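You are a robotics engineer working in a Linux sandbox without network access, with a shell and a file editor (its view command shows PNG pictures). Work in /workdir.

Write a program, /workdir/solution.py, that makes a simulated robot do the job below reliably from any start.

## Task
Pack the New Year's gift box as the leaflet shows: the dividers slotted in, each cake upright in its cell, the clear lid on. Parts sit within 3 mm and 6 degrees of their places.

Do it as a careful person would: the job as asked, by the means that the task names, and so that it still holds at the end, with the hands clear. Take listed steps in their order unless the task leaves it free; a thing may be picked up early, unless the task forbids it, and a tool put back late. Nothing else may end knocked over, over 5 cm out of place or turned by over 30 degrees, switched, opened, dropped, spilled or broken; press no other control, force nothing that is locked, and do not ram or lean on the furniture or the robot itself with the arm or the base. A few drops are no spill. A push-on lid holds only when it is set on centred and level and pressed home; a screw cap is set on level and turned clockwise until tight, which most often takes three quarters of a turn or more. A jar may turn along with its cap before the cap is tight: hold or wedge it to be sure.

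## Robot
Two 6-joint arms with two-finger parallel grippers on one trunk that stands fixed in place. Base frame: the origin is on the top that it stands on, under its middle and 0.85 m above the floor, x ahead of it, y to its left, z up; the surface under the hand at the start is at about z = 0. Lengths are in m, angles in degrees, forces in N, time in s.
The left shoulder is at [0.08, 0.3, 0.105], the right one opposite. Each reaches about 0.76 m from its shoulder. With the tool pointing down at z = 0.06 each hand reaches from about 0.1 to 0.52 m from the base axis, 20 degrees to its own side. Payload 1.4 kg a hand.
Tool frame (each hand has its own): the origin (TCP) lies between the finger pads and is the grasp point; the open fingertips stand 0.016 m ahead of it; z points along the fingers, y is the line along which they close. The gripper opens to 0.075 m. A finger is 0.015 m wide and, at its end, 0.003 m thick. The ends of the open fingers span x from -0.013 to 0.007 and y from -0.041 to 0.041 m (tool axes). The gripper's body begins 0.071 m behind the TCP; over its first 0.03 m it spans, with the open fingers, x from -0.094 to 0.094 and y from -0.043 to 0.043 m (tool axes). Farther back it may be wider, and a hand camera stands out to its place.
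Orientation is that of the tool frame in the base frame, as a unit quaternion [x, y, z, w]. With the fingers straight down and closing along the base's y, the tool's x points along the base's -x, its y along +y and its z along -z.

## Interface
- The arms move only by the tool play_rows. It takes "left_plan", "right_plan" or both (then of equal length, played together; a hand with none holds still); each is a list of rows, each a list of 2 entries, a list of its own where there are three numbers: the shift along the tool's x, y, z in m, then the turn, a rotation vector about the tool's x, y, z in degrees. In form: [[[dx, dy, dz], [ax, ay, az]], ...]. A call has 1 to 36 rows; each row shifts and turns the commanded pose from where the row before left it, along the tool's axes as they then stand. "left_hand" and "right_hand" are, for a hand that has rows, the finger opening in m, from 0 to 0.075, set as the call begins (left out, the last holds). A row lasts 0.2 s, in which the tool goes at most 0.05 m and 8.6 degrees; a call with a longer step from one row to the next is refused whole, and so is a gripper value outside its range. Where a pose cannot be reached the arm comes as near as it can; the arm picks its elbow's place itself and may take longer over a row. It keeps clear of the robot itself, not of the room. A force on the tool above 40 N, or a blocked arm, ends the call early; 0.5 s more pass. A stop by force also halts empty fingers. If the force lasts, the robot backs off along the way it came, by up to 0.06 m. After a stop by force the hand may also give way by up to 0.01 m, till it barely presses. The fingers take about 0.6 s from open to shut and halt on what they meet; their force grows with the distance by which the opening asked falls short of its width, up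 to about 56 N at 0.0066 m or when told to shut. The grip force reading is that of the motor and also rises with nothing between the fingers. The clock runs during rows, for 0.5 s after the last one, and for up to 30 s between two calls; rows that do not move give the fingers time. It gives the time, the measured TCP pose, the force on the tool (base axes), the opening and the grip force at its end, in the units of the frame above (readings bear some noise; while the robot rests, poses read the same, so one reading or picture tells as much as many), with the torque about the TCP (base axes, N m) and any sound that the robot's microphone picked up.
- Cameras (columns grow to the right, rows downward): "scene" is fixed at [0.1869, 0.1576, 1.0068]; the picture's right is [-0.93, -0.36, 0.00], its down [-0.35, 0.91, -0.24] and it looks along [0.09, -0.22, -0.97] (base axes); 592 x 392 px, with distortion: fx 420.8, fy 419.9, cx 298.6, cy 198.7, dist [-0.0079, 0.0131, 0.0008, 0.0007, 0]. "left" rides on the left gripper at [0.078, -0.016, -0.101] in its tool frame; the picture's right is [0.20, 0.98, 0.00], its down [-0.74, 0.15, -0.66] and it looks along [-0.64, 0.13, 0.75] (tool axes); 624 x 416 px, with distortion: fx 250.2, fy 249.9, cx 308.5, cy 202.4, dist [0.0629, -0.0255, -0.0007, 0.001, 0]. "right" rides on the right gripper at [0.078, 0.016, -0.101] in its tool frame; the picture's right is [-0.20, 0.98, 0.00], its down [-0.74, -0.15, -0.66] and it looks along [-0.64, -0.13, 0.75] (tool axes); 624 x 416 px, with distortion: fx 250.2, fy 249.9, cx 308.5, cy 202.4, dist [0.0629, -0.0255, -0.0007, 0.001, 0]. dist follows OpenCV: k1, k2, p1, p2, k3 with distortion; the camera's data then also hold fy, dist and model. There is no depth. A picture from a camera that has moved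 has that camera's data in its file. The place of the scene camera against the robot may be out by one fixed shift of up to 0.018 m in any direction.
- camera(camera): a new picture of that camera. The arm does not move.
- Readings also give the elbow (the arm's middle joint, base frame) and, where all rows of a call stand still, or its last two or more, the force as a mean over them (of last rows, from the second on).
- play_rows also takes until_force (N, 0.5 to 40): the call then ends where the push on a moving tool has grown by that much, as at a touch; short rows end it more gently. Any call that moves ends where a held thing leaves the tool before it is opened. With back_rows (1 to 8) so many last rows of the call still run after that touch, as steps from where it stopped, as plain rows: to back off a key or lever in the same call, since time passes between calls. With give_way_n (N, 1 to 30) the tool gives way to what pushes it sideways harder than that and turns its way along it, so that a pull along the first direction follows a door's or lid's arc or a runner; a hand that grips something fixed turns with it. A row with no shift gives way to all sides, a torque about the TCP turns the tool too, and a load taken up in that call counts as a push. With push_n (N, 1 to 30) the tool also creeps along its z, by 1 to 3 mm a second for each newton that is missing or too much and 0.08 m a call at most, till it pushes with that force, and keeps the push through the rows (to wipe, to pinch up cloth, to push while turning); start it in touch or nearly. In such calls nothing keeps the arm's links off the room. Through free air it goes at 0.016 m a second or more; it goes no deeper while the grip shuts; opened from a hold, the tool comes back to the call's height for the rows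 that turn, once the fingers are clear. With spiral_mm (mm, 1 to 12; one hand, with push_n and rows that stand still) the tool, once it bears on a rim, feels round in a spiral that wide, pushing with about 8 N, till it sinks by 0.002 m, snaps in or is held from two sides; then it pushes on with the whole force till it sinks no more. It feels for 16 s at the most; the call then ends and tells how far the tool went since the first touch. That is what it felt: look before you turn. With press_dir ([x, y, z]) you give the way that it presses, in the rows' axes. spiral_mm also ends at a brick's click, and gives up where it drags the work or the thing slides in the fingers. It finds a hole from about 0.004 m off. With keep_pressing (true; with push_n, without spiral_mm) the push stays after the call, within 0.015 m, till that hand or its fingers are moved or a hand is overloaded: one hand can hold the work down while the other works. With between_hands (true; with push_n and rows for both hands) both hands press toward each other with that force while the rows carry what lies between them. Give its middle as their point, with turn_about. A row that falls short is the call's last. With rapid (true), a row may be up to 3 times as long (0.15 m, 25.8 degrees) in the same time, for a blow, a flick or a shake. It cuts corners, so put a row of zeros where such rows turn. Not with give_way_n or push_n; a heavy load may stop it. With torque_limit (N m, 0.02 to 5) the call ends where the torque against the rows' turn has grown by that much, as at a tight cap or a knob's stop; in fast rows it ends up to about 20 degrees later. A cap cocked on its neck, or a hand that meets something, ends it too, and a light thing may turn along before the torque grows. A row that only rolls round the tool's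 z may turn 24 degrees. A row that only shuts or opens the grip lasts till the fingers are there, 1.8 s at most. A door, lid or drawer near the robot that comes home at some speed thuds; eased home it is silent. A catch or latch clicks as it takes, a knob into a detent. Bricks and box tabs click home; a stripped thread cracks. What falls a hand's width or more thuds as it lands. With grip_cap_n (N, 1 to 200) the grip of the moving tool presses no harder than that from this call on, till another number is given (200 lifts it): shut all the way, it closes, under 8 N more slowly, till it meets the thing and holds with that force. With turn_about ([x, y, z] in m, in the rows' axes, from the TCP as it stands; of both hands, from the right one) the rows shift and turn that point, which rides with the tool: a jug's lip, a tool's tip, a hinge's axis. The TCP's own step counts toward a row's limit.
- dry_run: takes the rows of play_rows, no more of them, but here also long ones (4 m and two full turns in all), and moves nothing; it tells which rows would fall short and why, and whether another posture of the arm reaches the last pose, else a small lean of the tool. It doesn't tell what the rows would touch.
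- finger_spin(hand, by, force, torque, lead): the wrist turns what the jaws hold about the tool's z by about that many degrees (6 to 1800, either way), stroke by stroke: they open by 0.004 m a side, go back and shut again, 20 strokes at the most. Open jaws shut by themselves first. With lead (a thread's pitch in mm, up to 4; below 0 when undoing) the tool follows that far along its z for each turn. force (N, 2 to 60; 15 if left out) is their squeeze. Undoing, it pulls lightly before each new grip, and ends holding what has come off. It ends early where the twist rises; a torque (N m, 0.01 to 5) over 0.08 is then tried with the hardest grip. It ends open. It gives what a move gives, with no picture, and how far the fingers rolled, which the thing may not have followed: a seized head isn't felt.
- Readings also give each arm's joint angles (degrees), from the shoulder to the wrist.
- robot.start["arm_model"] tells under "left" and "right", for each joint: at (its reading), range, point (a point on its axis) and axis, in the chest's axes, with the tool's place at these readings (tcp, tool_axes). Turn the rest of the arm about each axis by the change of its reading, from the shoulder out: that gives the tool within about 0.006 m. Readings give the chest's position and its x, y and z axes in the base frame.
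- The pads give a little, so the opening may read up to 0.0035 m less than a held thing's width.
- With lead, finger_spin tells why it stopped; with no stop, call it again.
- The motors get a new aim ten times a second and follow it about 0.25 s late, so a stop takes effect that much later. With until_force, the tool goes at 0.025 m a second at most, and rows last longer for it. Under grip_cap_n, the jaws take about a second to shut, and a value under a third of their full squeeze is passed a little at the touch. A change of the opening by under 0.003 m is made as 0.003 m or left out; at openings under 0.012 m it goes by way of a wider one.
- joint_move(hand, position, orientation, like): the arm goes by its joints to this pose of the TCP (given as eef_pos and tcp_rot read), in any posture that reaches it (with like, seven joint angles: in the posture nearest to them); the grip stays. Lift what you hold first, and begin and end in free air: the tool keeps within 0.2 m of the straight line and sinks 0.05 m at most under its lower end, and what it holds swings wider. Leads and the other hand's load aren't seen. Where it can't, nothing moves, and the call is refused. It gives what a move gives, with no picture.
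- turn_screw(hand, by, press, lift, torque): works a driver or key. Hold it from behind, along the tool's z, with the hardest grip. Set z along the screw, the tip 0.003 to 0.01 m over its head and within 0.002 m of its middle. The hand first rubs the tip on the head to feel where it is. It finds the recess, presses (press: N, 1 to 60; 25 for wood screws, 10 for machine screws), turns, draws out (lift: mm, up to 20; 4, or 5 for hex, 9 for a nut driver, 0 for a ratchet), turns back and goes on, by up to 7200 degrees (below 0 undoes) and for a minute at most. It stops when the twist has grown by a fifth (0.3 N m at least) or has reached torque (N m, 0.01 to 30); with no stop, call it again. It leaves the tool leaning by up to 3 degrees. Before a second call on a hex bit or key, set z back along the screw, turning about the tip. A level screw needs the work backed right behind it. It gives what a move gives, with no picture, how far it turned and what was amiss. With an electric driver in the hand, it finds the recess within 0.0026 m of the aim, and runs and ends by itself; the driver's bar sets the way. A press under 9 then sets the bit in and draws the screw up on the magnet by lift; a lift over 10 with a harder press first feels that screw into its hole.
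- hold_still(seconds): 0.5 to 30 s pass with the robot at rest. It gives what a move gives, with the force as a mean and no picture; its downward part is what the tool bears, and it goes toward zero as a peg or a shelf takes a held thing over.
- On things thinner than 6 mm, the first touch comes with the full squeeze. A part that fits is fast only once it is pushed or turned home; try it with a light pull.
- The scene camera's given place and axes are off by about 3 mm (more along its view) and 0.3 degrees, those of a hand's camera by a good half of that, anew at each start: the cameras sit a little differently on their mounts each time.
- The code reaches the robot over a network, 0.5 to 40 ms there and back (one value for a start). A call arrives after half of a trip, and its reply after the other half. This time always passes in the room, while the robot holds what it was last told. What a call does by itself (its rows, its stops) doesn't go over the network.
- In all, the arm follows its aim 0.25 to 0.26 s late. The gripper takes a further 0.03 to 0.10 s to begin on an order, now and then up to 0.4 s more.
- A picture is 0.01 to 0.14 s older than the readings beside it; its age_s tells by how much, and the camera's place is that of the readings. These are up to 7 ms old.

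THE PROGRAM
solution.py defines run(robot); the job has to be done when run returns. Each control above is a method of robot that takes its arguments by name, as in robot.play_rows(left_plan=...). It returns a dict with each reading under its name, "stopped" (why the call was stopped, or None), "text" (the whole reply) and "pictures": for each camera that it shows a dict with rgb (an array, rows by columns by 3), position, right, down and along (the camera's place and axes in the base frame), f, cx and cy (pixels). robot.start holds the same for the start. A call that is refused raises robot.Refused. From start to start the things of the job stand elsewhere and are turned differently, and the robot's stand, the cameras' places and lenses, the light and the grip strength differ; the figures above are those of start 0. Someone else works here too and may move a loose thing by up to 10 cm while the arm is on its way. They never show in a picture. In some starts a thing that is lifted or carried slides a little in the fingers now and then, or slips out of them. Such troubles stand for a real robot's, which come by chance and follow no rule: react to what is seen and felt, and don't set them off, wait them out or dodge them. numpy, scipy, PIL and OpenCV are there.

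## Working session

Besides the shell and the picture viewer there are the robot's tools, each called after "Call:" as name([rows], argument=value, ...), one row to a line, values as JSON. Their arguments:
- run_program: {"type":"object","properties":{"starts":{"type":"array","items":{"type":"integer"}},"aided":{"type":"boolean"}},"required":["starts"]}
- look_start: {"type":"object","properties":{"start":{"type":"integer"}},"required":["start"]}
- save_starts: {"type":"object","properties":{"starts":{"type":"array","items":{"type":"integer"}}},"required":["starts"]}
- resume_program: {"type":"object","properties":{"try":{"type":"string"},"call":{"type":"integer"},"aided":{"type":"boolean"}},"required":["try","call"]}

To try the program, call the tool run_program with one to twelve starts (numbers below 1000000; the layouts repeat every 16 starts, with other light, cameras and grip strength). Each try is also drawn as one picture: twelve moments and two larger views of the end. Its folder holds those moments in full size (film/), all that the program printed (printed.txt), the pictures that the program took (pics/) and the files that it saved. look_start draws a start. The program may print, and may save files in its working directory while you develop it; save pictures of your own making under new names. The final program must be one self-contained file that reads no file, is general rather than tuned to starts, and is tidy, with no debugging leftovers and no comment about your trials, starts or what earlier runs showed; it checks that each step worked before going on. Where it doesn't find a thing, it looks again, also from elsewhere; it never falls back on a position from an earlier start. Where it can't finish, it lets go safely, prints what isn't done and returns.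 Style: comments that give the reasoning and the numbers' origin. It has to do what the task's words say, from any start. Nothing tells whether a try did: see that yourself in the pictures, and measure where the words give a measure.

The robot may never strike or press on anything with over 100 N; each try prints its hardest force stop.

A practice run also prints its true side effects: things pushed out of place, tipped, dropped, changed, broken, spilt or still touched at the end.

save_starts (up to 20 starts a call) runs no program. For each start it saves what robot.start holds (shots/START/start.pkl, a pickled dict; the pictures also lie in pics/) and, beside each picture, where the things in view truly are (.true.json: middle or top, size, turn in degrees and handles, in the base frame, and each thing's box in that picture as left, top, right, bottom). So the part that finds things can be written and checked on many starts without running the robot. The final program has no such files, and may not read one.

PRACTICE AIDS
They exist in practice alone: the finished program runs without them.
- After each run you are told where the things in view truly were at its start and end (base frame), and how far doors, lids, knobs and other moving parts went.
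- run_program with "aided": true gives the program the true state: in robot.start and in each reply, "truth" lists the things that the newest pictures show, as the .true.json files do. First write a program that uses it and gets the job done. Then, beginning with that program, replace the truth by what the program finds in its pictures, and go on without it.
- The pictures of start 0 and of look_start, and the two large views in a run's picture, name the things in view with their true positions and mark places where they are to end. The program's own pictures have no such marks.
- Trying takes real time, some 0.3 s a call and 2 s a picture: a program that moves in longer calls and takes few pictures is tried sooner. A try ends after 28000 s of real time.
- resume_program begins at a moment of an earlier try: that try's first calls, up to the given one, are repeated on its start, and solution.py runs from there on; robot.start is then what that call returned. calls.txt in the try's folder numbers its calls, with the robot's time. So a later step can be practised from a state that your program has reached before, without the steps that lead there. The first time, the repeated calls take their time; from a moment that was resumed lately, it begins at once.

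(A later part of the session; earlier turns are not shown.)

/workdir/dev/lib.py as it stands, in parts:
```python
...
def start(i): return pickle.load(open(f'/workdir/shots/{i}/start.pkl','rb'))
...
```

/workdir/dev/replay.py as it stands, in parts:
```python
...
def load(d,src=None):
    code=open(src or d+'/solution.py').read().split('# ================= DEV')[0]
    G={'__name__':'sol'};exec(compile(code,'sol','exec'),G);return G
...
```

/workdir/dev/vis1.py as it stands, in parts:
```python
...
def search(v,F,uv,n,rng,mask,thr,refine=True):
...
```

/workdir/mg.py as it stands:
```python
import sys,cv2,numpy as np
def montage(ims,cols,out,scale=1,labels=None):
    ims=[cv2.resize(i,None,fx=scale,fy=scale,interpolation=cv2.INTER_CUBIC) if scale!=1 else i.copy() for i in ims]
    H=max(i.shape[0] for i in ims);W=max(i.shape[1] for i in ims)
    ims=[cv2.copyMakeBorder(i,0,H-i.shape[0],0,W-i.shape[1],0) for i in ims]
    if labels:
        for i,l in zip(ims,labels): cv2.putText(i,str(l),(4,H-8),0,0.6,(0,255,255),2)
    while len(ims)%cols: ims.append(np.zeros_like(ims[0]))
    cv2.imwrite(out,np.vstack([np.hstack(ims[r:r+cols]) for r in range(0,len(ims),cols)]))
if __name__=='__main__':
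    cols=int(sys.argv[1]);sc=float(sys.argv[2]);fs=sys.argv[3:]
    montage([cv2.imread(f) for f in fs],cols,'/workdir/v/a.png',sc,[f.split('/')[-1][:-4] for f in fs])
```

Call:
run_program(starts=[201,202,203,204,205,206,207,208,209,210,211,212], aided=true)

```text
start 201: the program ran to its end; ended at 656 s after 566 calls; force stops 0; side effects: none; picture: runs/034_start201/film.png
truly, at the start (base frame, m): long divider middle [0.478, -0.089, 0.025], turned -85.0 degrees; short divider middle [0.446, -0.092, 0.025], turned -85.0 degrees; short divider middle [0.414, -0.094, 0.025], turned -85.0 degrees; short divider middle [0.382, -0.097, 0.025], turned -85.0 degrees; green tea cake middle [0.241, 0.168, 0.03], turned 5.0 degrees; canele middle [0.364, 0.242, 0.03], turned 5.0 degrees; strawberry cake middle [0.53, -0.12, 0.03], turned 5.0 degrees; canele middle [0.3, 0.236, 0.03], turned 5.0 degrees; canele middle [0.369, 0.179, 0.03], turned 5.0 degrees; strawberry cake middle [0.236, 0.231, 0.03], turned 5.0 degrees; canele middle [0.305, 0.173, 0.03], turned 5.0 degrees; green tea cake middle [0.524, -0.04, 0.03], turned 5.0 degrees; gift box lid middle [0.48, 0.152, 0.044], turned -85.0 degrees; shop scale tare button middle [0.366, 0.378, 0.064], slid to -0.0 (shut 0.0, open 0.002); rusk pouch middle [0.386, -0.298, 0.011], turned -87.0 degrees; rusk pouch middle [0.395, -0.412, 0.011], turned -82.0 degrees
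truly, at the end (base frame, m): long divider middle [0.296, -0.09, 0.03], turned -85.0 degrees; short divider middle [0.3, -0.134, 0.03], turned -175.0 degrees; short divider middle [0.296, -0.091, 0.03], turned -175.0 degrees; short divider middle [0.292, -0.047, 0.03], turned -175.0 degrees; green tea cake middle [0.313, -0.021, 0.035], turned -12.0 degrees; canele middle [0.277, -0.114, 0.035], turned -71.0 degrees; strawberry cake middle [0.319, -0.11, 0.035], turned 20.0 degrees; canele middle [0.269, -0.027, 0.035], turned -38.0 degrees; canele middle [0.324, -0.155, 0.035], turned -33.0 degrees; strawberry cake middle [0.273, -0.069, 0.035], turned -24.0 degrees; canele middle [0.316, -0.066, 0.035], turned -23.0 degrees; green tea cake middle [0.282, -0.158, 0.035], turned 7.0 degrees; gift box lid middle [0.296, -0.091, 0.049], turned -85.0 degrees; shop scale tare button middle [0.366, 0.378, 0.064], slid to -0.0 (shut 0.0, open 0.002); rusk pouch middle [0.395, -0.412, 0.011], turned -82.0 degrees; rusk pouch middle [0.386, -0.298, 0.011], turned -87.0 degrees
truly, parts that move: shop scale tare button slides from 0 (shut) to 2 (open) mm: -0 at the start, -0 to -0 on the way, -0 at the end
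362 take no 9
408 sits no 9

start 202: the program ran to its end; ended at 10 s after 7 calls; force stops 0; side effects: none; picture: runs/034_start202/film.png
truly, at the start (base frame, m): long divider middle [0.473, -0.108, 0.025], turned -87.0 degrees; short divider middle [0.441, -0.11, 0.025], turned -87.0 degrees; short divider middle [0.409, -0.111, 0.025], turned -87.0 degrees; short divider middle [0.377, -0.113, 0.025], turned -87.0 degrees; green tea cake middle [0.243, 0.156, 0.03], turned 3.0 degrees; canele middle [0.368, 0.226, 0.03], turned 3.0 degrees; strawberry cake middle [0.525, -0.14, 0.03], turned 3.0 degrees; canele middle [0.304, 0.222, 0.03], turned 3.0 degrees; canele middle [0.371, 0.163, 0.03], turned 3.0 degrees; strawberry cake middle [0.24, 0.219, 0.03], turned 3.0 degrees; canele middle [0.307, 0.159, 0.03], turned 3.0 degrees; green tea cake middle [0.52, -0.06, 0.03], turned 3.0 degrees; gift box lid middle [0.481, 0.133, 0.044], turned -87.0 degrees; shop scale tare button middle [0.373, 0.362, 0.064], slid to -0.0 (shut 0.0, open 0.002); rusk pouch middle [0.375, -0.314, 0.011], turned -89.0 degrees; rusk pouch middle [0.382, -0.428, 0.011], turned -84.0 degrees
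truly, at the end (base frame, m): long divider middle [0.473, -0.108, 0.025], turned -87.0 degrees; short divider middle [0.441, -0.11, 0.025], turned -87.0 degrees; short divider middle [0.409, -0.111, 0.025], turned -87.0 degrees; short divider middle [0.377, -0.113, 0.025], turned -87.0 degrees; green tea cake middle [0.243, 0.156, 0.03], turned 3.0 degrees; canele middle [0.368, 0.226, 0.03], turned 3.0 degrees; strawberry cake middle [0.525, -0.14, 0.03], turned 3.0 degrees; canele middle [0.304, 0.222, 0.03], turned 3.0 degrees; canele middle [0.371, 0.163, 0.03], turned 3.0 degrees; strawberry cake middle [0.24, 0.219, 0.03], turned 3.0 degrees; canele middle [0.307, 0.159, 0.03], turned 3.0 degrees; green tea cake middle [0.52, -0.06, 0.03], turned 3.0 degrees; gift box lid middle [0.481, 0.133, 0.044], turned -87.0 degrees; shop scale tare button middle [0.373, 0.362, 0.064], slid to -0.0 (shut 0.0, open 0.002); rusk pouch middle [0.382, -0.428, 0.011], turned -84.0 degrees; shop scale middle [0.513, 0.43, 0.21], turned -87.0 degrees
truly, parts that move: shop scale tare button slides from 0 (shut) to 2 (open) mm: -0 at the start, -0 to -0 on the way, -0 at the end
Stopped, as no box is to be seen.  Not packed: long divider, short divider, short divider, short divider, green tea cake, canele, strawberry cake, canele, canele, strawberry cake, canele, green tea cake, lid.

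start 203: the program ran to its end; ended at 577 s after 465 calls; force stops 0; side effects: none; picture: runs/034_start203/film.png
truly, at the start (base frame, m): long divider middle [0.47, -0.089, 0.025], turned -87.0 degrees; short divider middle [0.438, -0.091, 0.025], turned -87.0 degrees; short divider middle [0.406, -0.093, 0.025], turned -87.0 degrees; short divider middle [0.374, -0.095, 0.025], turned -87.0 degrees; green tea cake middle [0.24, 0.173, 0.03], turned 3.0 degrees; canele middle [0.364, 0.244, 0.03], turned 3.0 degrees; strawberry cake middle [0.522, -0.121, 0.03], turned 3.0 degrees; canele middle [0.3, 0.24, 0.03], turned 3.0 degrees; canele middle [0.368, 0.181, 0.03], turned 3.0 degrees; strawberry cake middle [0.236, 0.236, 0.03], turned 3.0 degrees; canele middle [0.304, 0.177, 0.03], turned 3.0 degrees; green tea cake middle [0.517, -0.042, 0.03], turned 3.0 degrees; gift box lid middle [0.478, 0.151, 0.044], turned -87.0 degrees; shop scale tare button middle [0.369, 0.38, 0.064], slid to -0.0 (shut 0.0, open 0.002); rusk pouch middle [0.373, -0.296, 0.011], turned -89.0 degrees; rusk pouch middle [0.38, -0.41, 0.011], turned -84.0 degrees
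truly, at the end (base frame, m): long divider middle [0.289, -0.086, 0.03], turned -87.0 degrees; short divider middle [0.292, -0.13, 0.03], turned -177.0 degrees; short divider middle [0.288, -0.086, 0.03], turned -177.0 degrees; short divider middle [0.286, -0.042, 0.03], turned -177.0 degrees; green tea cake middle [0.307, -0.019, 0.035], turned -13.0 degrees; canele middle [0.269, -0.109, 0.035], turned -48.0 degrees; strawberry cake middle [0.312, -0.108, 0.035], turned 19.0 degrees; canele middle [0.263, -0.022, 0.035], turned -41.0 degrees; canele middle [0.315, -0.15, 0.035], turned -35.0 degrees; strawberry cake middle [0.265, -0.066, 0.035], turned -37.0 degrees; canele middle [0.309, -0.061, 0.035], turned -25.0 degrees; green tea cake middle [0.27, -0.153, 0.035], turned 8.0 degrees; gift box lid middle [0.289, -0.086, 0.049], turned -87.0 degrees; shop scale tare button middle [0.369, 0.38, 0.064], slid to -0.0 (shut 0.0, open 0.002); rusk pouch middle [0.38, -0.41, 0.011], turned -84.0 degrees; rusk pouch middle [0.373, -0.296, 0.011], turned -89.0 degrees
truly, parts that move: shop scale tare button slides from 0 (shut) to 2 (open) mm: -0 at the start, -0 to -0 on the way, -0 at the end

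start 204: the program ran to its end; ended at 591 s after 466 calls; force stops 0; side effects: none; picture: runs/034_start204/film.png
truly, at the start (base frame, m): long divider middle [0.439, -0.189, 0.025], turned -97.0 degrees; short divider middle [0.407, -0.185, 0.025], turned -97.0 degrees; short divider middle [0.375, -0.181, 0.025], turned -97.0 degrees; short divider middle [0.344, -0.177, 0.025], turned -97.0 degrees; green tea cake middle [0.262, 0.112, 0.03], turned -7.0 degrees; canele middle [0.397, 0.158, 0.03], turned -7.0 degrees; strawberry cake middle [0.484, -0.23, 0.03], turned -7.0 degrees; canele middle [0.334, 0.166, 0.03], turned -7.0 degrees; canele middle [0.389, 0.096, 0.03], turned -7.0 degrees; strawberry cake middle [0.27, 0.175, 0.03], turned -7.0 degrees; canele middle [0.326, 0.104, 0.03], turned -7.0 degrees; green tea cake middle [0.494, -0.151, 0.03], turned -7.0 degrees; gift box lid middle [0.492, 0.046, 0.044], turned -97.0 degrees; shop scale tare button middle [0.428, 0.291, 0.064], slid to -0.0 (shut 0.0, open 0.002); rusk pouch middle [0.305, -0.374, 0.011], turned -99.0 degrees; shop scale middle [0.578, 0.332, 0.21], turned -97.0 degrees
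truly, at the end (base frame, m): long divider middle [0.261, -0.152, 0.03], turned -97.0 degrees; short divider middle [0.255, -0.195, 0.03], turned 173.0 degrees; short divider middle [0.261, -0.152, 0.03], turned 172.0 degrees; short divider middle [0.267, -0.109, 0.03], turned 173.0 degrees; green tea cake middle [0.231, -0.214, 0.035], turned -70.0 degrees; canele middle [0.238, -0.171, 0.035], turned -78.0 degrees; strawberry cake middle [0.28, -0.177, 0.035], turned 13.0 degrees; canele middle [0.248, -0.082, 0.035], turned -46.0 degrees; canele middle [0.276, -0.22, 0.035], turned -38.0 degrees; strawberry cake middle [0.242, -0.127, 0.035], turned -29.0 degrees; canele middle [0.286, -0.134, 0.035], turned -28.0 degrees; green tea cake middle [0.291, -0.089, 0.035], turned 17.0 degrees; gift box lid middle [0.263, -0.153, 0.049], turned -97.0 degrees; rusk pouch middle [0.305, -0.374, 0.011], turned -99.0 degrees; rusk pouch middle [0.29, -0.487, 0.011], turned -94.0 degrees; shop scale tare button middle [0.428, 0.291, 0.064], slid to -0.0 (shut 0.0, open 0.002)
truly, parts that move: shop scale tare button slides from 0 (shut) to 2 (open) mm: -0 at the start, -0 to -0 on the way, -0 at the end; ticket drawer slides from 0 (shut) to 360 (open) mm: 0 at the start, 0 to 0 on the way, 0 at the end

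start 205: the program ran to its end; ended at 615 s after 521 calls; force stops 0; side effects: none; picture: runs/034_start205/film.png
truly, at the start (base frame, m): long divider middle [0.442, -0.18, 0.025], turned -97.0 degrees; short divider middle [0.41, -0.176, 0.025], turned -97.0 degrees; short divider middle [0.379, -0.172, 0.025], turned -97.0 degrees; short divider middle [0.347, -0.168, 0.025], turned -97.0 degrees; green tea cake middle [0.264, 0.121, 0.03], turned -7.0 degrees; canele middle [0.399, 0.167, 0.03], turned -7.0 degrees; strawberry cake middle [0.487, -0.221, 0.03], turned -7.0 degrees; canele middle [0.336, 0.176, 0.03], turned -7.0 degrees; canele middle [0.391, 0.105, 0.03], turned -7.0 degrees; strawberry cake middle [0.272, 0.184, 0.03], turned -7.0 degrees; canele middle [0.328, 0.113, 0.03], turned -7.0 degrees; green tea cake middle [0.497, -0.141, 0.03], turned -7.0 degrees; gift box lid middle [0.494, 0.056, 0.044], turned -97.0 degrees; shop scale tare button middle [0.43, 0.301, 0.064], slid to -0.0 (shut 0.0, open 0.002); rusk pouch middle [0.309, -0.365, 0.011], turned -99.0 degrees; shop scale middle [0.58, 0.342, 0.21], turned -97.0 degrees
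truly, at the end (base frame, m): long divider middle [0.264, -0.143, 0.03], turned -97.0 degrees; short divider middle [0.258, -0.187, 0.03], turned 173.0 degrees; short divider middle [0.264, -0.143, 0.03], turned 173.0 degrees; short divider middle [0.27, -0.099, 0.03], turned 173.0 degrees; green tea cake middle [0.295, -0.081, 0.035], turned -26.0 degrees; canele middle [0.241, -0.164, 0.035], turned -81.0 degrees; strawberry cake middle [0.284, -0.168, 0.035], turned 14.0 degrees; canele middle [0.25, -0.074, 0.035], turned -47.0 degrees; canele middle [0.277, -0.212, 0.035], turned -34.0 degrees; strawberry cake middle [0.245, -0.118, 0.035], turned -47.0 degrees; canele middle [0.29, -0.125, 0.035], turned -35.0 degrees; green tea cake middle [0.235, -0.205, 0.035], turned -22.0 degrees; gift box lid middle [0.264, -0.142, 0.049], turned -97.0 degrees; rusk pouch middle [0.309, -0.365, 0.011], turned -99.0 degrees; rusk pouch middle [0.295, -0.478, 0.011], turned -94.0 degrees; shop scale tare button middle [0.43, 0.301, 0.064], slid to -0.0 (shut 0.0, open 0.002)
truly, parts that move: shop scale tare button slides from 0 (shut) to 2 (open) mm: -0 at the start, -0 to -0 on the way, -0 at the end
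29 slot_in no 0

start 206: the program ran to its end; ended at 573 s after 464 calls; force stops 0; side effects: none; picture: runs/034_start206/film.png
truly, at the start (base frame, m): long divider middle [0.471, -0.063, 0.025], turned -83.0 degrees; short divider middle [0.439, -0.067, 0.025], turned -83.0 degrees; short divider middle [0.407, -0.071, 0.025], turned -83.0 degrees; short divider middle [0.375, -0.074, 0.025], turned -83.0 degrees; green tea cake middle [0.227, 0.187, 0.03], turned 7.0 degrees; canele middle [0.347, 0.264, 0.03], turned 7.0 degrees; strawberry cake middle [0.524, -0.092, 0.03], turned 7.0 degrees; canele middle [0.283, 0.256, 0.03], turned 7.0 degrees; canele middle [0.354, 0.201, 0.03], turned 7.0 degrees; strawberry cake middle [0.22, 0.249, 0.03], turned 7.0 degrees; canele middle [0.29, 0.194, 0.03], turned 7.0 degrees; green tea cake middle [0.515, -0.013, 0.03], turned 7.0 degrees; gift box lid middle [0.465, 0.178, 0.044], turned -83.0 degrees; rusk pouch middle [0.385, -0.275, 0.011], turned -85.0 degrees; shop scale tare button middle [0.345, 0.4, 0.064], slid to -0.0 (shut 0.0, open 0.002); rusk pouch middle [0.398, -0.388, 0.011], turned -80.0 degrees
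truly, at the end (base frame, m): long divider middle [0.29, -0.069, 0.03], turned -84.0 degrees; short divider middle [0.294, -0.113, 0.03], turned 6.0 degrees; short divider middle [0.289, -0.07, 0.03], turned -174.0 degrees; short divider middle [0.285, -0.025, 0.03], turned -174.0 degrees; green tea cake middle [0.304, 0.0, 0.035], turned -11.0 degrees; canele middle [0.27, -0.093, 0.035], turned -50.0 degrees; strawberry cake middle [0.314, -0.088, 0.035], turned 22.0 degrees; canele middle [0.262, -0.006, 0.035], turned -42.0 degrees; canele middle [0.319, -0.133, 0.035], turned -36.0 degrees; strawberry cake middle [0.266, -0.049, 0.035], turned -63.0 degrees; canele middle [0.308, -0.045, 0.035], turned -24.0 degrees; green tea cake middle [0.275, -0.137, 0.035], turned 12.0 degrees; gift box lid middle [0.289, -0.068, 0.049], turned -84.0 degrees; rusk pouch middle [0.398, -0.388, 0.011], turned -80.0 degrees; rusk pouch middle [0.385, -0.275, 0.011], turned -85.0 degrees; shop scale middle [0.481, 0.476, 0.21], turned -83.0 degrees
truly, parts that move: shop scale tare button slides from 0 (shut) to 2 (open) mm: -0 at the start, -0 to -0 on the way, -0 at the end

start 207: the program ran to its end; ended at 596 s after 496 calls; force stops 0; side effects: none; picture: runs/034_start207/film.png
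truly, at the start (base frame, m): long divider middle [0.476, -0.084, 0.025], turned -86.0 degrees; short divider middle [0.444, -0.087, 0.025], turned -86.0 degrees; short divider middle [0.412, -0.089, 0.025], turned -86.0 degrees; short divider middle [0.38, -0.092, 0.025], turned -86.0 degrees; green tea cake middle [0.241, 0.174, 0.03], turned 4.0 degrees; canele middle [0.363, 0.247, 0.03], turned 4.0 degrees; strawberry cake middle [0.528, -0.115, 0.03], turned 4.0 degrees; canele middle [0.3, 0.242, 0.03], turned 4.0 degrees; canele middle [0.368, 0.184, 0.03], turned 4.0 degrees; strawberry cake middle [0.236, 0.237, 0.03], turned 4.0 degrees; canele middle [0.304, 0.179, 0.03], turned 4.0 degrees; green tea cake middle [0.522, -0.035, 0.03], turned 4.0 degrees; gift box lid middle [0.479, 0.157, 0.044], turned -86.0 degrees; shop scale tare button middle [0.366, 0.384, 0.064], slid to -0.0 (shut 0.0, open 0.002); rusk pouch middle [0.383, -0.292, 0.011], turned -88.0 degrees; rusk pouch middle [0.392, -0.406, 0.011], turned -83.0 degrees
truly, at the end (base frame, m): long divider middle [0.294, -0.084, 0.03], turned -85.0 degrees; short divider middle [0.297, -0.128, 0.03], turned -176.0 degrees; short divider middle [0.294, -0.084, 0.03], turned -176.0 degrees; short divider middle [0.291, -0.04, 0.03], turned -176.0 degrees; green tea cake middle [0.311, -0.016, 0.035], turned -13.0 degrees; canele middle [0.274, -0.107, 0.035], turned -49.0 degrees; strawberry cake middle [0.317, -0.104, 0.035], turned 20.0 degrees; canele middle [0.266, -0.019, 0.035], turned -41.0 degrees; canele middle [0.322, -0.15, 0.035], turned -36.0 degrees; strawberry cake middle [0.269, -0.063, 0.035], turned -63.0 degrees; canele middle [0.314, -0.06, 0.035], turned -25.0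 degrees; green tea cake middle [0.278, -0.151, 0.035], turned 8.0 degrees; gift box lid middle [0.293, -0.083, 0.049], turned -85.0 degrees; shop scale tare button middle [0.366, 0.384, 0.064], slid to -0.0 (shut 0.0, open 0.002); rusk pouch middle [0.392, -0.406, 0.011], turned -83.0 degrees; rusk pouch middle [0.383, -0.292, 0.011], turned -88.0 degrees
truly, parts that move: shop scale tare button slides from 0 (shut) to 2 (open) mm: -0 at the start, -0 to -0 on the way, -0 at the end

start 208: the program ran to its end; ended at 583 s after 471 calls; force stops 0; side effects: none; picture: runs/034_start208/film.png
truly, at the start (base frame, m): long divider middle [0.434, -0.23, 0.025], turned -101.0 degrees; short divider middle [0.403, -0.224, 0.025], turned -101.0 degrees; short divider middle [0.371, -0.218, 0.025], turned -101.0 degrees; short divider middle [0.34, -0.211, 0.025], turned -101.0 degrees; green tea cake middle [0.278, 0.082, 0.03], turned -11.0 degrees; canele middle [0.416, 0.119, 0.03], turned -11.0 degrees; strawberry cake middle [0.476, -0.274, 0.03], turned -11.0 degrees; canele middle [0.353, 0.132, 0.03], turned -11.0 degrees; canele middle [0.404, 0.057, 0.03], turned -11.0 degrees; strawberry cake middle [0.29, 0.144, 0.03], turned -11.0 degrees; canele middle [0.341, 0.07, 0.03], turned -11.0 degrees; green tea cake middle [0.492, -0.196, 0.03], turned -11.0 degrees; gift box lid middle [0.503, 0.001, 0.044], turned -101.0 degrees; shop scale tare button middle [0.456, 0.25, 0.064], slid to -0.0 (shut 0.0, open 0.002); rusk pouch middle [0.288, -0.405, 0.011], turned -103.0 degrees; gift box middle [0.261, -0.18, 0.025], turned -101.0 degrees
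truly, at the end (base frame, m): long divider middle [0.26, -0.182, 0.03], turned -101.0 degrees; short divider middle [0.251, -0.224, 0.03], turned 169.0 degrees; short divider middle [0.26, -0.182, 0.03], turned 168.0 degrees; short divider middle [0.268, -0.138, 0.03], turned 168.0 degrees; green tea cake middle [0.224, -0.242, 0.035], turned -77.0 degrees; canele middle [0.234, -0.2, 0.035], turned -81.0 degrees; strawberry cake middle [0.278, -0.209, 0.035], turned 8.0 degrees; canele middle [0.25, -0.111, 0.035], turned -48.0 degrees; canele middle [0.269, -0.251, 0.035], turned -44.0 degrees; strawberry cake middle [0.243, -0.156, 0.035], turned -36.0 degrees; canele middle [0.285, -0.165, 0.035], turned -32.0 degrees; green tea cake middle [0.294, -0.12, 0.035], turned 13.0 degrees; gift box lid middle [0.26, -0.182, 0.049], turned -101.0 degrees; rusk pouch middle [0.288, -0.405, 0.011], turned -103.0 degrees; rusk pouch middle [0.266, -0.518, 0.011], turned -98.0 degrees; gift box middle [0.26, -0.181, 0.025], turned -101.0 degrees
truly, parts that move: shop scale tare button slides from 0 (shut) to 2 (open) mm: -0 at the start, -0 to -0 on the way, -0 at the end; sample drawer slides from 0 (shut) to 360 (open) mm: 0 at the start, 0 to 0 on the way, 0 at the end; ticket drawer slides from 0 (shut) to 360 (open) mm: 0 at the start, 0 to 0 on the way, 0 at the end
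167 take no 5

start 209: the program ran to its end; ended at 601 s after 510 calls; force stops 0; side effects: none; picture: runs/034_start209/film.png
truly, at the start (base frame, m): long divider middle [0.441, -0.178, 0.025], turned -96.0 degrees; short divider middle [0.409, -0.175, 0.025], turned -96.0 degrees; short divider middle [0.377, -0.171, 0.025], turned -96.0 degrees; short divider middle [0.345, -0.168, 0.025], turned -96.0 degrees; green tea cake middle [0.257, 0.119, 0.03], turned -6.0 degrees; canele middle [0.391, 0.168, 0.03], turned -6.0 degrees; strawberry cake middle [0.487, -0.218, 0.03], turned -6.0 degrees; canele middle [0.327, 0.175, 0.03], turned -6.0 degrees; canele middle [0.384, 0.105, 0.03], turned -6.0 degrees; strawberry cake middle [0.263, 0.181, 0.03], turned -6.0 degrees; canele middle [0.321, 0.112, 0.03], turned -6.0 degrees; green tea cake middle [0.495, -0.139, 0.03], turned -6.0 degrees; gift box lid middle [0.488, 0.058, 0.044], turned -96.0 degrees; shop scale tare button middle [0.418, 0.302, 0.064], slid to -0.0 (shut 0.0, open 0.002); rusk pouch middle [0.311, -0.366, 0.011], turned -98.0 degrees; shop scale middle [0.568, 0.346, 0.21], turned -96.0 degrees
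truly, at the end (base frame, m): long divider middle [0.262, -0.145, 0.03], turned -96.0 degrees; short divider middle [0.257, -0.189, 0.03], turned 174.0 degrees; short divider middle [0.261, -0.145, 0.03], turned 174.0 degrees; short divider middle [0.267, -0.102, 0.03], turned 174.0 degrees; green tea cake middle [0.292, -0.081, 0.035], turned -23.0 degrees; canele middle [0.238, -0.165, 0.035], turned -80.0 degrees; strawberry cake middle [0.282, -0.168, 0.035], turned 14.0 degrees; canele middle [0.247, -0.076, 0.035], turned -45.0 degrees; canele middle [0.277, -0.214, 0.035], turned -35.0 degrees; strawberry cake middle [0.241, -0.12, 0.035], turned -45.0 degrees; canele middle [0.286, -0.125, 0.035], turned -33.0 degrees; green tea cake middle [0.235, -0.208, 0.035], turned 2.0 degrees; gift box lid middle [0.262, -0.144, 0.049], turned -96.0 degrees; rusk pouch middle [0.311, -0.366, 0.011], turned -98.0 degrees; rusk pouch middle [0.299, -0.48, 0.011], turned -93.0 degrees; shop scale tare button middle [0.418, 0.302, 0.064], slid to -0.0 (shut 0.0, open 0.002)
truly, parts that move: shop scale tare button slides from 0 (shut) to 2 (open) mm: -0 at the start, -0 to -0 on the way, -0 at the end
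29 slot_in no 0

start 210: the program ran to its end; ended at 766 s after 702 calls; force stops 0; side effects: none; picture: runs/034_start210/film.png
truly, at the start (base frame, m): long divider middle [0.45, -0.169, 0.025], turned -95.0 degrees; short divider middle [0.418, -0.167, 0.025], turned -95.0 degrees; short divider middle [0.387, -0.164, 0.025], turned -95.0 degrees; short divider middle [0.355, -0.161, 0.025], turned -95.0 degrees; green tea cake middle [0.261, 0.124, 0.03], turned -5.0 degrees; canele middle [0.394, 0.176, 0.03], turned -5.0 degrees; strawberry cake middle [0.497, -0.208, 0.03], turned -5.0 degrees; canele middle [0.33, 0.181, 0.03], turned -5.0 degrees; canele middle [0.388, 0.113, 0.03], turned -5.0 degrees; strawberry cake middle [0.266, 0.187, 0.03], turned -5.0 degrees; canele middle [0.325, 0.119, 0.03], turned -5.0 degrees; green tea cake middle [0.504, -0.129, 0.03], turned -5.0 degrees; gift box lid middle [0.493, 0.068, 0.044], turned -95.0 degrees; shop scale tare button middle [0.419, 0.31, 0.064], slid to -0.0 (shut 0.0, open 0.002); rusk pouch middle [0.325, -0.359, 0.011], turned -97.0 degrees; shop scale middle [0.567, 0.358, 0.21], turned -95.0 degrees
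truly, at the end (base frame, m): long divider middle [0.271, -0.14, 0.03], turned -95.0 degrees; short divider middle [0.267, -0.184, 0.03], turned 175.0 degrees; short divider middle [0.271, -0.14, 0.03], turned 175.0 degrees; short divider middle [0.275, -0.096, 0.03], turned 175.0 degrees; green tea cake middle [0.3, -0.076, 0.035], turned -19.0 degrees; canele middle [0.246, -0.161, 0.035], turned -77.0 degrees; strawberry cake middle [0.291, -0.164, 0.035], turned 14.0 degrees; canele middle [0.255, -0.072, 0.035], turned -43.0 degrees; canele middle [0.287, -0.207, 0.035], turned -35.0 degrees; strawberry cake middle [0.25, -0.116, 0.035], turned -41.0 degrees; canele middle [0.294, -0.119, 0.035], turned -30.0 degrees; green tea cake middle [0.243, -0.204, 0.035], turned 1.0 degrees; gift box lid middle [0.271, -0.141, 0.049], turned -95.0 degrees; rusk pouch middle [0.325, -0.359, 0.011], turned -97.0 degrees; rusk pouch middle [0.315, -0.474, 0.011], turned -92.0 degrees; shop scale tare button middle [0.419, 0.31, 0.064], slid to -0.0 (shut 0.0, open 0.002)
truly, parts that move: shop scale tare button slides from 0 (shut) to 2 (open) mm: -0 at the start, -0 to -0 on the way, -0 at the end
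400 set_in no 9
450 sits no 9
574 set_in no 10

start 211: the program ran to its end; ended at 596 s after 504 calls; force stops 0; side effects: none; picture: runs/034_start211/film.png
truly, at the start (base frame, m): long divider middle [0.449, -0.171, 0.025], turned -95.0 degrees; short divider middle [0.417, -0.168, 0.025], turned -95.0 degrees; short divider middle [0.385, -0.165, 0.025], turned -95.0 degrees; short divider middle [0.353, -0.163, 0.025], turned -95.0 degrees; green tea cake middle [0.259, 0.123, 0.03], turned -5.0 degrees; canele middle [0.392, 0.174, 0.03], turned -5.0 degrees; strawberry cake middle [0.495, -0.21, 0.03], turned -5.0 degrees; canele middle [0.328, 0.18, 0.03], turned -5.0 degrees; canele middle [0.387, 0.111, 0.03], turned -5.0 degrees; strawberry cake middle [0.265, 0.185, 0.03], turned -5.0 degrees; canele middle [0.323, 0.117, 0.03], turned -5.0 degrees; green tea cake middle [0.502, -0.13, 0.03], turned -5.0 degrees; gift box lid middle [0.491, 0.066, 0.044], turned -95.0 degrees; shop scale tare button middle [0.417, 0.309, 0.064], slid to -0.0 (shut 0.0, open 0.002); rusk pouch middle [0.323, -0.361, 0.011], turned -97.0 degrees; shop scale middle [0.565, 0.356, 0.21], turned -95.0 degrees
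truly, at the end (base frame, m): long divider middle [0.27, -0.142, 0.03], turned -95.0 degrees; short divider middle [0.266, -0.185, 0.03], turned 175.0 degrees; short divider middle [0.27, -0.142, 0.03], turned 175.0 degrees; short divider middle [0.273, -0.098, 0.03], turned 175.0 degrees; green tea cake middle [0.298, -0.078, 0.035], turned -20.0 degrees; canele middle [0.247, -0.162, 0.035], turned -76.0 degrees; strawberry cake middle [0.289, -0.166, 0.035], turned 14.0 degrees; canele middle [0.252, -0.074, 0.035], turned -44.0 degrees; canele middle [0.285, -0.208, 0.035], turned -36.0 degrees; strawberry cake middle [0.249, -0.117, 0.035], turned -41.0 degrees; canele middle [0.292, -0.121, 0.035], turned -27.0 degrees; green tea cake middle [0.241, -0.205, 0.035], turned -25.0 degrees; gift box lid middle [0.269, -0.141, 0.049], turned -95.0 degrees; rusk pouch middle [0.323, -0.361, 0.011], turned -97.0 degrees; rusk pouch middle [0.313, -0.475, 0.011], turned -92.0 degrees; shop scale tare button middle [0.417, 0.309, 0.064], slid to -0.0 (shut 0.0, open 0.002)
truly, parts that move: shop scale tare button slides from 0 (shut) to 2 (open) mm: -0 at the start, -0 to -0 on the way, -0 at the end
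337 set_in no 8

start 212: the program ran to its end; ended at 743 s after 563 calls; force stops 0; side effects: none; picture: runs/034_start212/film.png
truly, at the start (base frame, m): long divider middle [0.476, -0.107, 0.025], turned -87.0 degrees; short divider middle [0.444, -0.108, 0.025], turned -87.0 degrees; short divider middle [0.412, -0.11, 0.025], turned -87.0 degrees; short divider middle [0.38, -0.112, 0.025], turned -87.0 degrees; green tea cake middle [0.247, 0.157, 0.03], turned 3.0 degrees; canele middle [0.371, 0.227, 0.03], turned 3.0 degrees; strawberry cake middle [0.528, -0.139, 0.03], turned 3.0 degrees; canele middle [0.307, 0.223, 0.03], turned 3.0 degrees; canele middle [0.375, 0.164, 0.03], turned 3.0 degrees; strawberry cake middle [0.243, 0.22, 0.03], turned 3.0 degrees; canele middle [0.311, 0.161, 0.03], turned 3.0 degrees; green tea cake middle [0.523, -0.059, 0.03], turned 3.0 degrees; gift box lid middle [0.484, 0.134, 0.044], turned -87.0 degrees; shop scale tare button middle [0.377, 0.364, 0.064], slid to -0.0 (shut 0.0, open 0.002); rusk pouch middle [0.378, -0.313, 0.011], turned -89.0 degrees; rusk pouch middle [0.384, -0.427, 0.011], turned -84.0 degrees
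truly, at the end (base frame, m): long divider middle [0.295, -0.103, 0.03], turned -87.0 degrees; short divider middle [0.297, -0.147, 0.03], turned -177.0 degrees; short divider middle [0.294, -0.103, 0.03], turned -176.0 degrees; short divider middle [0.292, -0.059, 0.03], turned -177.0 degrees; green tea cake middle [0.313, -0.034, 0.035], turned -10.0 degrees; canele middle [0.275, -0.127, 0.035], turned -70.0 degrees; strawberry cake middle [0.318, -0.124, 0.035], turned 18.0 degrees; canele middle [0.269, -0.038, 0.035], turned -37.0 degrees; canele middle [0.32, -0.167, 0.035], turned -33.0 degrees; strawberry cake middle [0.27, -0.082, 0.035], turned -7.0 degrees; canele middle [0.314, -0.079, 0.035], turned -22.0 degrees; green tea cake middle [0.276, -0.17, 0.035], turned 5.0 degrees; gift box lid middle [0.484, 0.134, 0.044], turned -87.0 degrees; shop scale tare button middle [0.377, 0.364, 0.064], slid to -0.0 (shut 0.0, open 0.002); rusk pouch middle [0.378, -0.313, 0.011], turned -89.0 degrees; rusk pouch middle [0.384, -0.427, 0.011], turned -84.0 degrees
truly, parts that move: shop scale tare button slides from 0 (shut) to 2 (open) mm: -0 at the start, -0 to -0 on the way, -0 at the end
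311 sits no 8
468 take no 12
482 take no 12
495 take no 12
508 take no 12
520 take no 12
533 take no 12
545 take no 12
557 take no 12
Stopped, as a lid could not be packed.  Not packed: lid.
```

```bash
cd /workdir; python3 dev/check.py 034; ls runs/034_start202/pics; sed -n 60,140p dev/replay.py
```

```text
034_start201 566 OK  l0.0 s0.8 s1.0 s0.2 g1.6 g2.2 s0.8 s1.3 c0.2 c1.2 c1.1 c1.0 L1.0
/workdir/runs/034_start202/log.pkl no truth
034_start203 465 OK  l0.0 s0.7 s1.0 s0.7 g0.5 g0.5 s1.2 s1.2 c2.0 c1.0 c1.0 c0.8 L0.0
034_start204 466 OK  l0.0 s0.9 s0.0 s0.9 g0.2 g0.8 s0.5 s0.5 c1.3 c1.2 c2.0 c1.5 L2.2
034_start205 521 OK  l0.0 s0.7 s0.0 s0.7 g1.4 g1.2 s1.0 s0.5 c1.9 c1.1 c0.8 c2.4 L1.0
034_start206 464 OK  l0.0 s0.5 s1.4 s0.6 g1.4 g0.1 s0.6 s0.5 c1.6 c0.7 c0.8 c0.5 L1.4
034_start207 496 OK  l0.0 s0.9 s0.0 s0.9 g0.9 g0.7 s0.8 s1.5 c0.2 c2.2 c1.2 c0.8 L1.4
034_start208 471 OK  l1.0 s0.4 s1.0 s0.6 g0.5 g1.9 s2.3 s0.9 c1.6 c1.0 c1.4 c1.6 L1.0
034_start209 510 OK  l0.0 s0.9 s1.0 s0.5 g1.4 g1.8 s1.3 s1.6 c0.5 c1.1 c1.1 c0.5 L1.0
034_start210 702 OK  l0.0 s0.2 s0.0 s0.2 g1.3 g0.4 s0.2 s1.0 c1.3 c0.7 c0.4 c1.5 L1.0
034_start211 504 OK  l1.0 s1.2 s1.0 s0.2 g0.9 g1.3 s1.5 s1.0 c1.8 c1.3 c2.0 c1.3 L1.0
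034_start212 563 BAD l0.0 s0.7 s1.0 s0.3 g2.0 g0.5 s0.2 s1.9 c2.0 c0.9 c0.6 c1.2 L303.1!(-5,0,0)
000_left.json
000_left.png
000_right.json
000_right.png
000_scene.json
000_scene.png
003_scene.json
003_scene.png
006_scene.json
006_scene.png
007_scene.json
007_scene.png
        F0(s,pic,shape,guess,cov,hidden,*a,**k)
        if first<=R.n<=last: fits.append((R.n,pic,shape,s,hidden))
        if pic.columns>600:
            if V: say('   fit',getattr(shape,'colour','finger'),'%d/%d'%(s.met,s.due),s.change,'sd',np.sqrt(np.diag(s.covariance)))
            else: S.setdefault('f',[]).append('%d/%d'%(s.met,s.due))
    G["Fit"].__init__=init
    def wrap(cls,name):
        f=getattr(cls,name)
        def w(s,*a,**k):
            if cls.__name__=='Job': S['job']=s
            if name not in QUIET and name not in('lower','let_go','take'): say('>',name,*[getattr(x,'side',None) or getattr(x,'name',None) or '' for x in a])
            r=f(s,*a,**k)
            if name=='go':
                e=G['six_of'](G['inverse'](a[-1])@s.pose);say('  go',s.side[0],'z%.0f'%a[-1][2,3],'miss',e,*(('q',s.angles.round(),'t%.0f'%R.time) if V else ()))
            elif name=='set_fingers': say('  fingers',a,'%.1f'%s.opening,R.last[s.side+'_grip_force'])
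            elif name=='follow_load' and S['job'].load:
                j=S['job'];P=a[0].pose@j.held;say('  load',r,'box',rel(j,P),'held',G['six_of'](j.held)[:3],tr(j,j.load.kind,P))
            elif name=='follow': say('  thing',r,rel(s,a[1].pose),tr(s,a[1].kind,a[1].pose))
            elif r is False or r is np.False_: say('<',name,r)
            return r
        setattr(cls,name,w)
    def rel(j,P):
        Q=G['inverse'](j.box.pose)@P;y=G['yaw_of'](Q);return np.r_[Q[:3,3],G['six_of'](G['upright']((0,0,0),-y)@Q)[3:5],y]
    def tr(j,kind,P):
        if True:
            b=[t for t in R.truth if t['name']=='gift box'] or [t for n,k,r in R.log if not isinstance(r,str) for t in r.get('truth',[]) if t['name']=='gift box']
            if not b: return ''
            S['box']=G['upright']((1000*b[0]['centre'][0],1000*b[0]['centre'][1],11),b[0]['yaw']+90)
        T=[t for t in R.truth if kind.name in t['name'] and 'foot_top_z' in t]
        if not T: return 'T?'
        q=(G['inverse'](j.box.pose)@P)[:3,3]
        c=[G['moved'](G['inverse'](S['box']),1000*np.array(t['centre'][:2]+t['foot_top_z'][:1])) for t in T]
        i=np.argmin([np.linalg.norm(x-q) for x in c]);return 'T %s tilt %s'%(c[i],T[i].get('tilt'))
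    QUIET={'go','set_fingers','follow','follow_load'}
    for n in 'survey calibrate close_on take put aim let_go step slot_in cover set_in sits lower follow follow_load park'.split()+list(G.get('TRACE',[])):
        if hasattr(G['Job'],n): wrap(G['Job'],n)
    for n in('go','set_fingers'): wrap(G['Arm'],n)
    if hook: hook(G,R,S)
    try: G['run'](R)
    except End: print('end of log')
    return G,R,S,fits
def show(fits,cols=3,box=None,s=1.0):
    ims={}
    for n,pic,shape,f,h in fits: ims.setdefault(n,[pic,[]])[1].extend(marks(pic,shape,f.pose,h))
    L=[draw(p,m,box if p.columns>600 else None,s,text=str(n)) for n,(p,m) in ims.items()]
    H,W=max(i.shape[0] for i in L),max(i.shape[1] for i in L);cols=min(cols,len(L))
    o=np.zeros((H*-(-len(L)//cols),W*cols,3),np.uint8)
    for k,i in enumerate(L): o[k//cols*H:k//cols*H+i.shape[0],k%cols*W:k%cols*W+i.shape[1]]=i
    cv2.imwrite('/workdir/v/a.png',o)
if __name__=='__main__':
    d='/workdir/runs/'+sys.argv[1];a=[int(x) for x in sys.argv[2:6]]
    tr_=(a[0],a[1]) if a else (0,10**9);f,l=(a[2],a[3]) if len(a)>2 else (10**9,0)
    def stop(G,R,S): R.log=R.log[:max(tr_[1],l)+1] if tr_[1]<len(R.log) and not R.start.get('truth') else R.log
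    G,R,S,fits=replay(d,f,l,os.environ.get('SRC'),tr_,stop)
    if fits: show(fits,int(os.environ.get('COLS',3)),eval(os.environ.get('BOX','(150,40,470,330)')),float(os.environ.get('S',1.6)))
```

```bash
cd /workdir; python3 - <<'E'
from PIL import Image
import glob
fs=sorted(glob.glob('runs/034_start202/pics/*scene.png'))
print(fs)
ims=[Image.open(f) for f in fs[1:3]]
W=Image.new('RGB',(ims[0].width*2,ims[0].height))
for i,m in enumerate(ims): W.paste(m,(i*m.width,0))
W=W.resize((W.width*3//2,W.height*3//2),Image.LANCZOS);W.save('v/a.png')
E
```

```text
['runs/034_start202/pics/000_scene.png', 'runs/034_start202/pics/003_scene.png', 'runs/034_start202/pics/006_scene.png', 'runs/034_start202/pics/007_scene.png']
```

View /workdir/v/a.png

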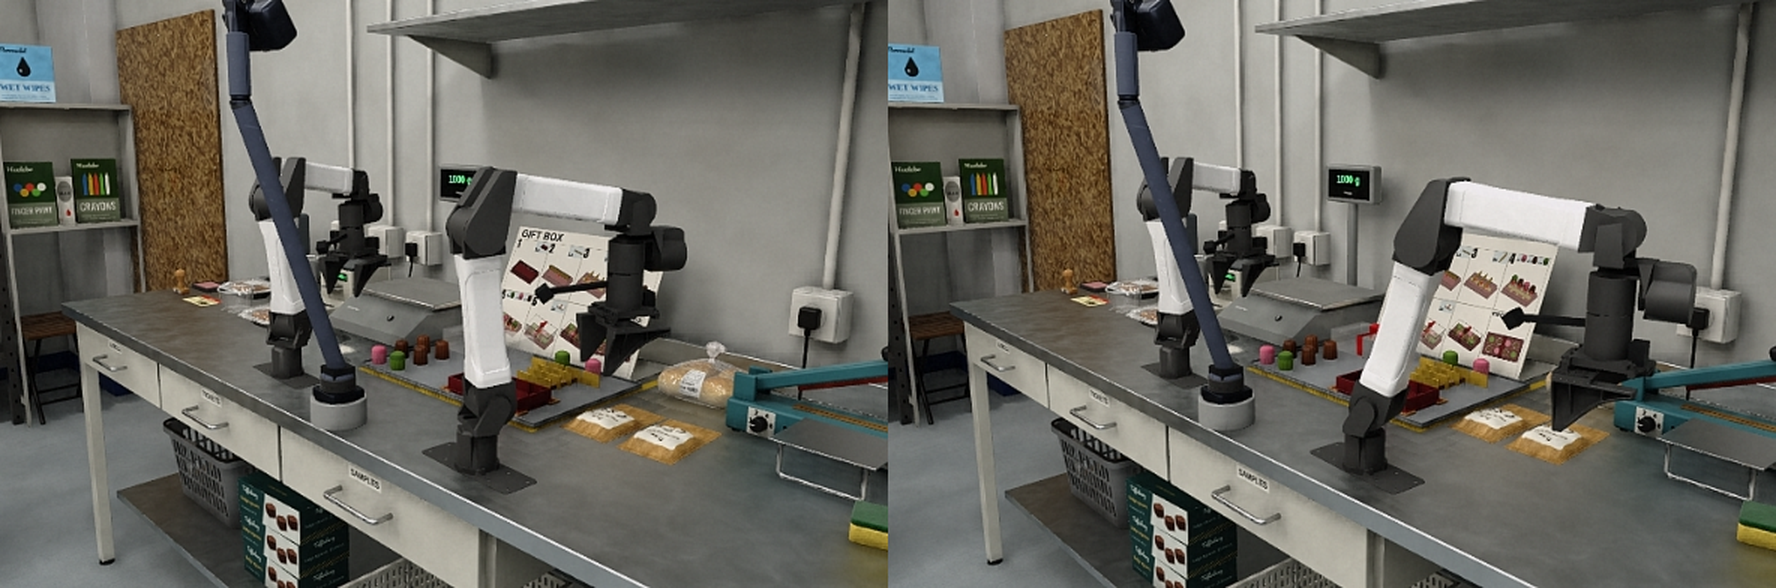

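```bash
cd /workdir; cat > dev/cams.py <<'E'
import pickle,glob,numpy as np,re
np.set_printoptions(precision=2,suppress=True,linewidth=200)
D={}
for f in glob.glob('shots/*/start.pkl'): D[int(f.split('/')[1])]=pickle.load(open(f,'rb'))['pictures']['scene']
for f in glob.glob('runs/*/log.pkl'):
    n=int(re.search(r'start(\d+)',f).group(1))
    if n not in D:
        try: D[n]=pickle.load(open(f,'rb'))[0]['pictures']['scene']
        except Exception: pass
print(len(D))
for n,p in sorted(D.items(),key=lambda e:e[1]['position'][2]):
    print(n,np.array(p['position']),'f%.0f'%p['f'],end=' | ')
E
python3 dev/cams.py; echo; python3 dev/replay.py 034_start212 452 485 452 470
```

```text
54
202 [-0.71 -1.15  0.52] f525 | 7 [-0.18 -0.32  0.76] f525 | 4 [ 0.01 -0.16  0.93] f472 | 115 [-0.04 -0.04  0.93] f477 | 122 [ 0.08 -0.23  0.93] f525 | 205 [ 0.04 -0.2   0.94] f494 | 210 [-0.01  0.11  0.94] f381 | 11 [-0.03  0.02  0.94] f422 | 5 [ 0.05 -0.2   0.94] f508 | 117 [-0.02  0.05  0.94] f398 | 119 [-0.02  0.01  0.94] f487 | 103 [0.   0.12 0.95] f379 | 12 [ 0.   -0.14  0.95] f461 | 211 [-0.   -0.05  0.95] f454 | 114 [0.13 0.25 0.95] f392 | 203 [ 0.04 -0.17  0.95] f493 | 19 [ 0.01 -0.04  0.95] f451 | 1 [-0.03  0.09  0.96] f439 | 208 [-0.03  0.09  0.96] f478 | 101 [0.03 0.07 0.96] f381 | 106 [0.09 0.11 0.96] f350 | 104 [-0.02 -0.06  0.96] f493 | 13 [ 0.02 -0.04  0.96] f444 | 112 [0.13 0.28 0.96] f447 | 15 [ 0.05 -0.09  0.97] f450 | 102 [ 0.05 -0.11  0.97] f440 | 107 [0.04 0.01 0.97] f419 | 120 [ 0.1  -0.22  0.97] f525 | 204 [0.04 0.05 0.98] f443 | 212 [ 0.14 -0.08  0.98] f432 | 121 [0.1  0.06 0.98] f376 | 10 [0.15 0.01 0.98] f417 | 108 [ 0.11 -0.11  0.98] f438 | 9 [ 0.15 -0.12  0.98] f474 | 3 [0.11 0.01 0.98] f436 | 125 [0.1  0.05 0.98] f434 | 123 [ 0.1  -0.01  0.98] f445 | 14 [ 0.06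 -0.08  0.99] f452 | 201 [ 0.15 -0.11  0.99] f464 | 2 [0.12 0.01 0.99] f428 | 111 [ 0.11 -0.03  0.99] f439 | 207 [ 0.14 -0.1   0.99] f459 | 118 [0.1  0.06 0.99] f428 | 105 [ 0.16 -0.02  0.99] f427 | 6 [ 0.12 -0.06  0.99] f417 | 110 [ 0.11 -0.09  1.  ] f454 | 109 [0.16 0.02 1.  ] f418 | 206 [ 0.15 -0.15  1.  ] f497 | 124 [0.17 0.11 1.  ] f369 | 209 [0.15 0.16 1.  ] f388 | 113 [0.1  0.06 1.  ] f427 | 0 [0.19 0.16 1.01] f421 | 8 [ 0.16 -0.01  1.01] f442 | 116 [ 0.02 -0.27  1.28] f525 | 
452 load True box [-23.5 -65.7 7.3 0.6 0.8 24.2] held [17.7 0.2 40.9] T [-22.5 -65.9 6 ] tilt 0 64/66 29/42 33/39
454 load True box [-22.7 -65.8 7.2 0.4 0.7 24.2] held [17.6 0 41 ] T [-22.5 -65.9 6 ] tilt 0 70/71 30/42 32/38
456 fingers (39.2,) 39.2 0.0
457 go r z92 miss [1.5 0.1 -0.2 -0.1 -0.1 0 ]
457 > sits right 
458 thing True [-22 -65.6 5.1 0 0 24.2] T [-22.5 -65.9 5 ] tilt 0 90/93 49/51
458 > step lid 
458 > survey lid
458 > park right
459 go r z115 miss [-2.2 0.2 -1.3 -0.1 -0.8 0 ]
460 go r z151 miss [1.8 0 -0.3 -0.2 0.2 0.4]
460 > park left
461 > calibrate left
463 go l z116 miss [-2 0.7 -1.9 -0.3 -0.5 0.1]
464 thing True [202.4 226 -1.5 0 0 -0 ] T [201.1 225.8 0 ] tilt 0 46/46 88/114
465 go l z99 miss [0.8 -0.5 2.1 0.1 0.1 -0.1]
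466 thing True [202.3 226 -1.8 0 0 0 ] T [201.1 225.8 0 ] tilt 0 45/45 74/125
467 go l z79 miss [-2.1 0.3 -2.2 -0.1 -0.1 -0 ]
468 thing False [202.3 226 -1.8 0 0 0 ] T [201.1 225.8 0 ] tilt 0 43/45 54/125
468 < take False
470 fingers (65.0,) 65.0 0.1
471 go l z113 miss [0.2 -0.3 -0.5 -0 -0.1 -0.1]
471 > survey lid
471 > park right
471 > park left
472 go l z151 miss [1.5 -0.1 -1.5 0.1 0.2 0.1]
473 > calibrate left
475 go l z116 miss [-2.7 1.4 -1 -0.1 -0.6 0.4]
476 thing True [202.6 225.6 -2 0 0 -0.1] T [201.1 225.8 0 ] tilt 0 45/45 87/114
477 go l z98 miss [1.1 0 3.5 0.2 0.4 -0.4]
478 thing True [202.3 226 -1.9 0 0 0 ] T [201.1 225.8 0 ] tilt 0 44/44 74/129
479 go l z98 miss [1.1 -0.6 0.3 0.1 0.2 0 ]
480 thing True [202.3 225.9 -2 0 0 0.1] T [201.1 225.8 0 ] tilt 0 44/45 77/126
481 go l z79 miss [1.4 -0.6 0.7 0.1 0.2 0.2]
482 thing False [202.3 225.9 -2 0 0 0.1] T [201.1 225.8 0 ] tilt 0 43/44 52/119
482 < take False
484 fingers (65.0,) 65.0 0.0
485 go l z109 miss [0.9 -0.7 -0.4 0.1 0.2 -0.1]
485 > survey lid
485 > park right
485 > park left
Stopped, as a lid could not be packed.  Not packed: lid.
```

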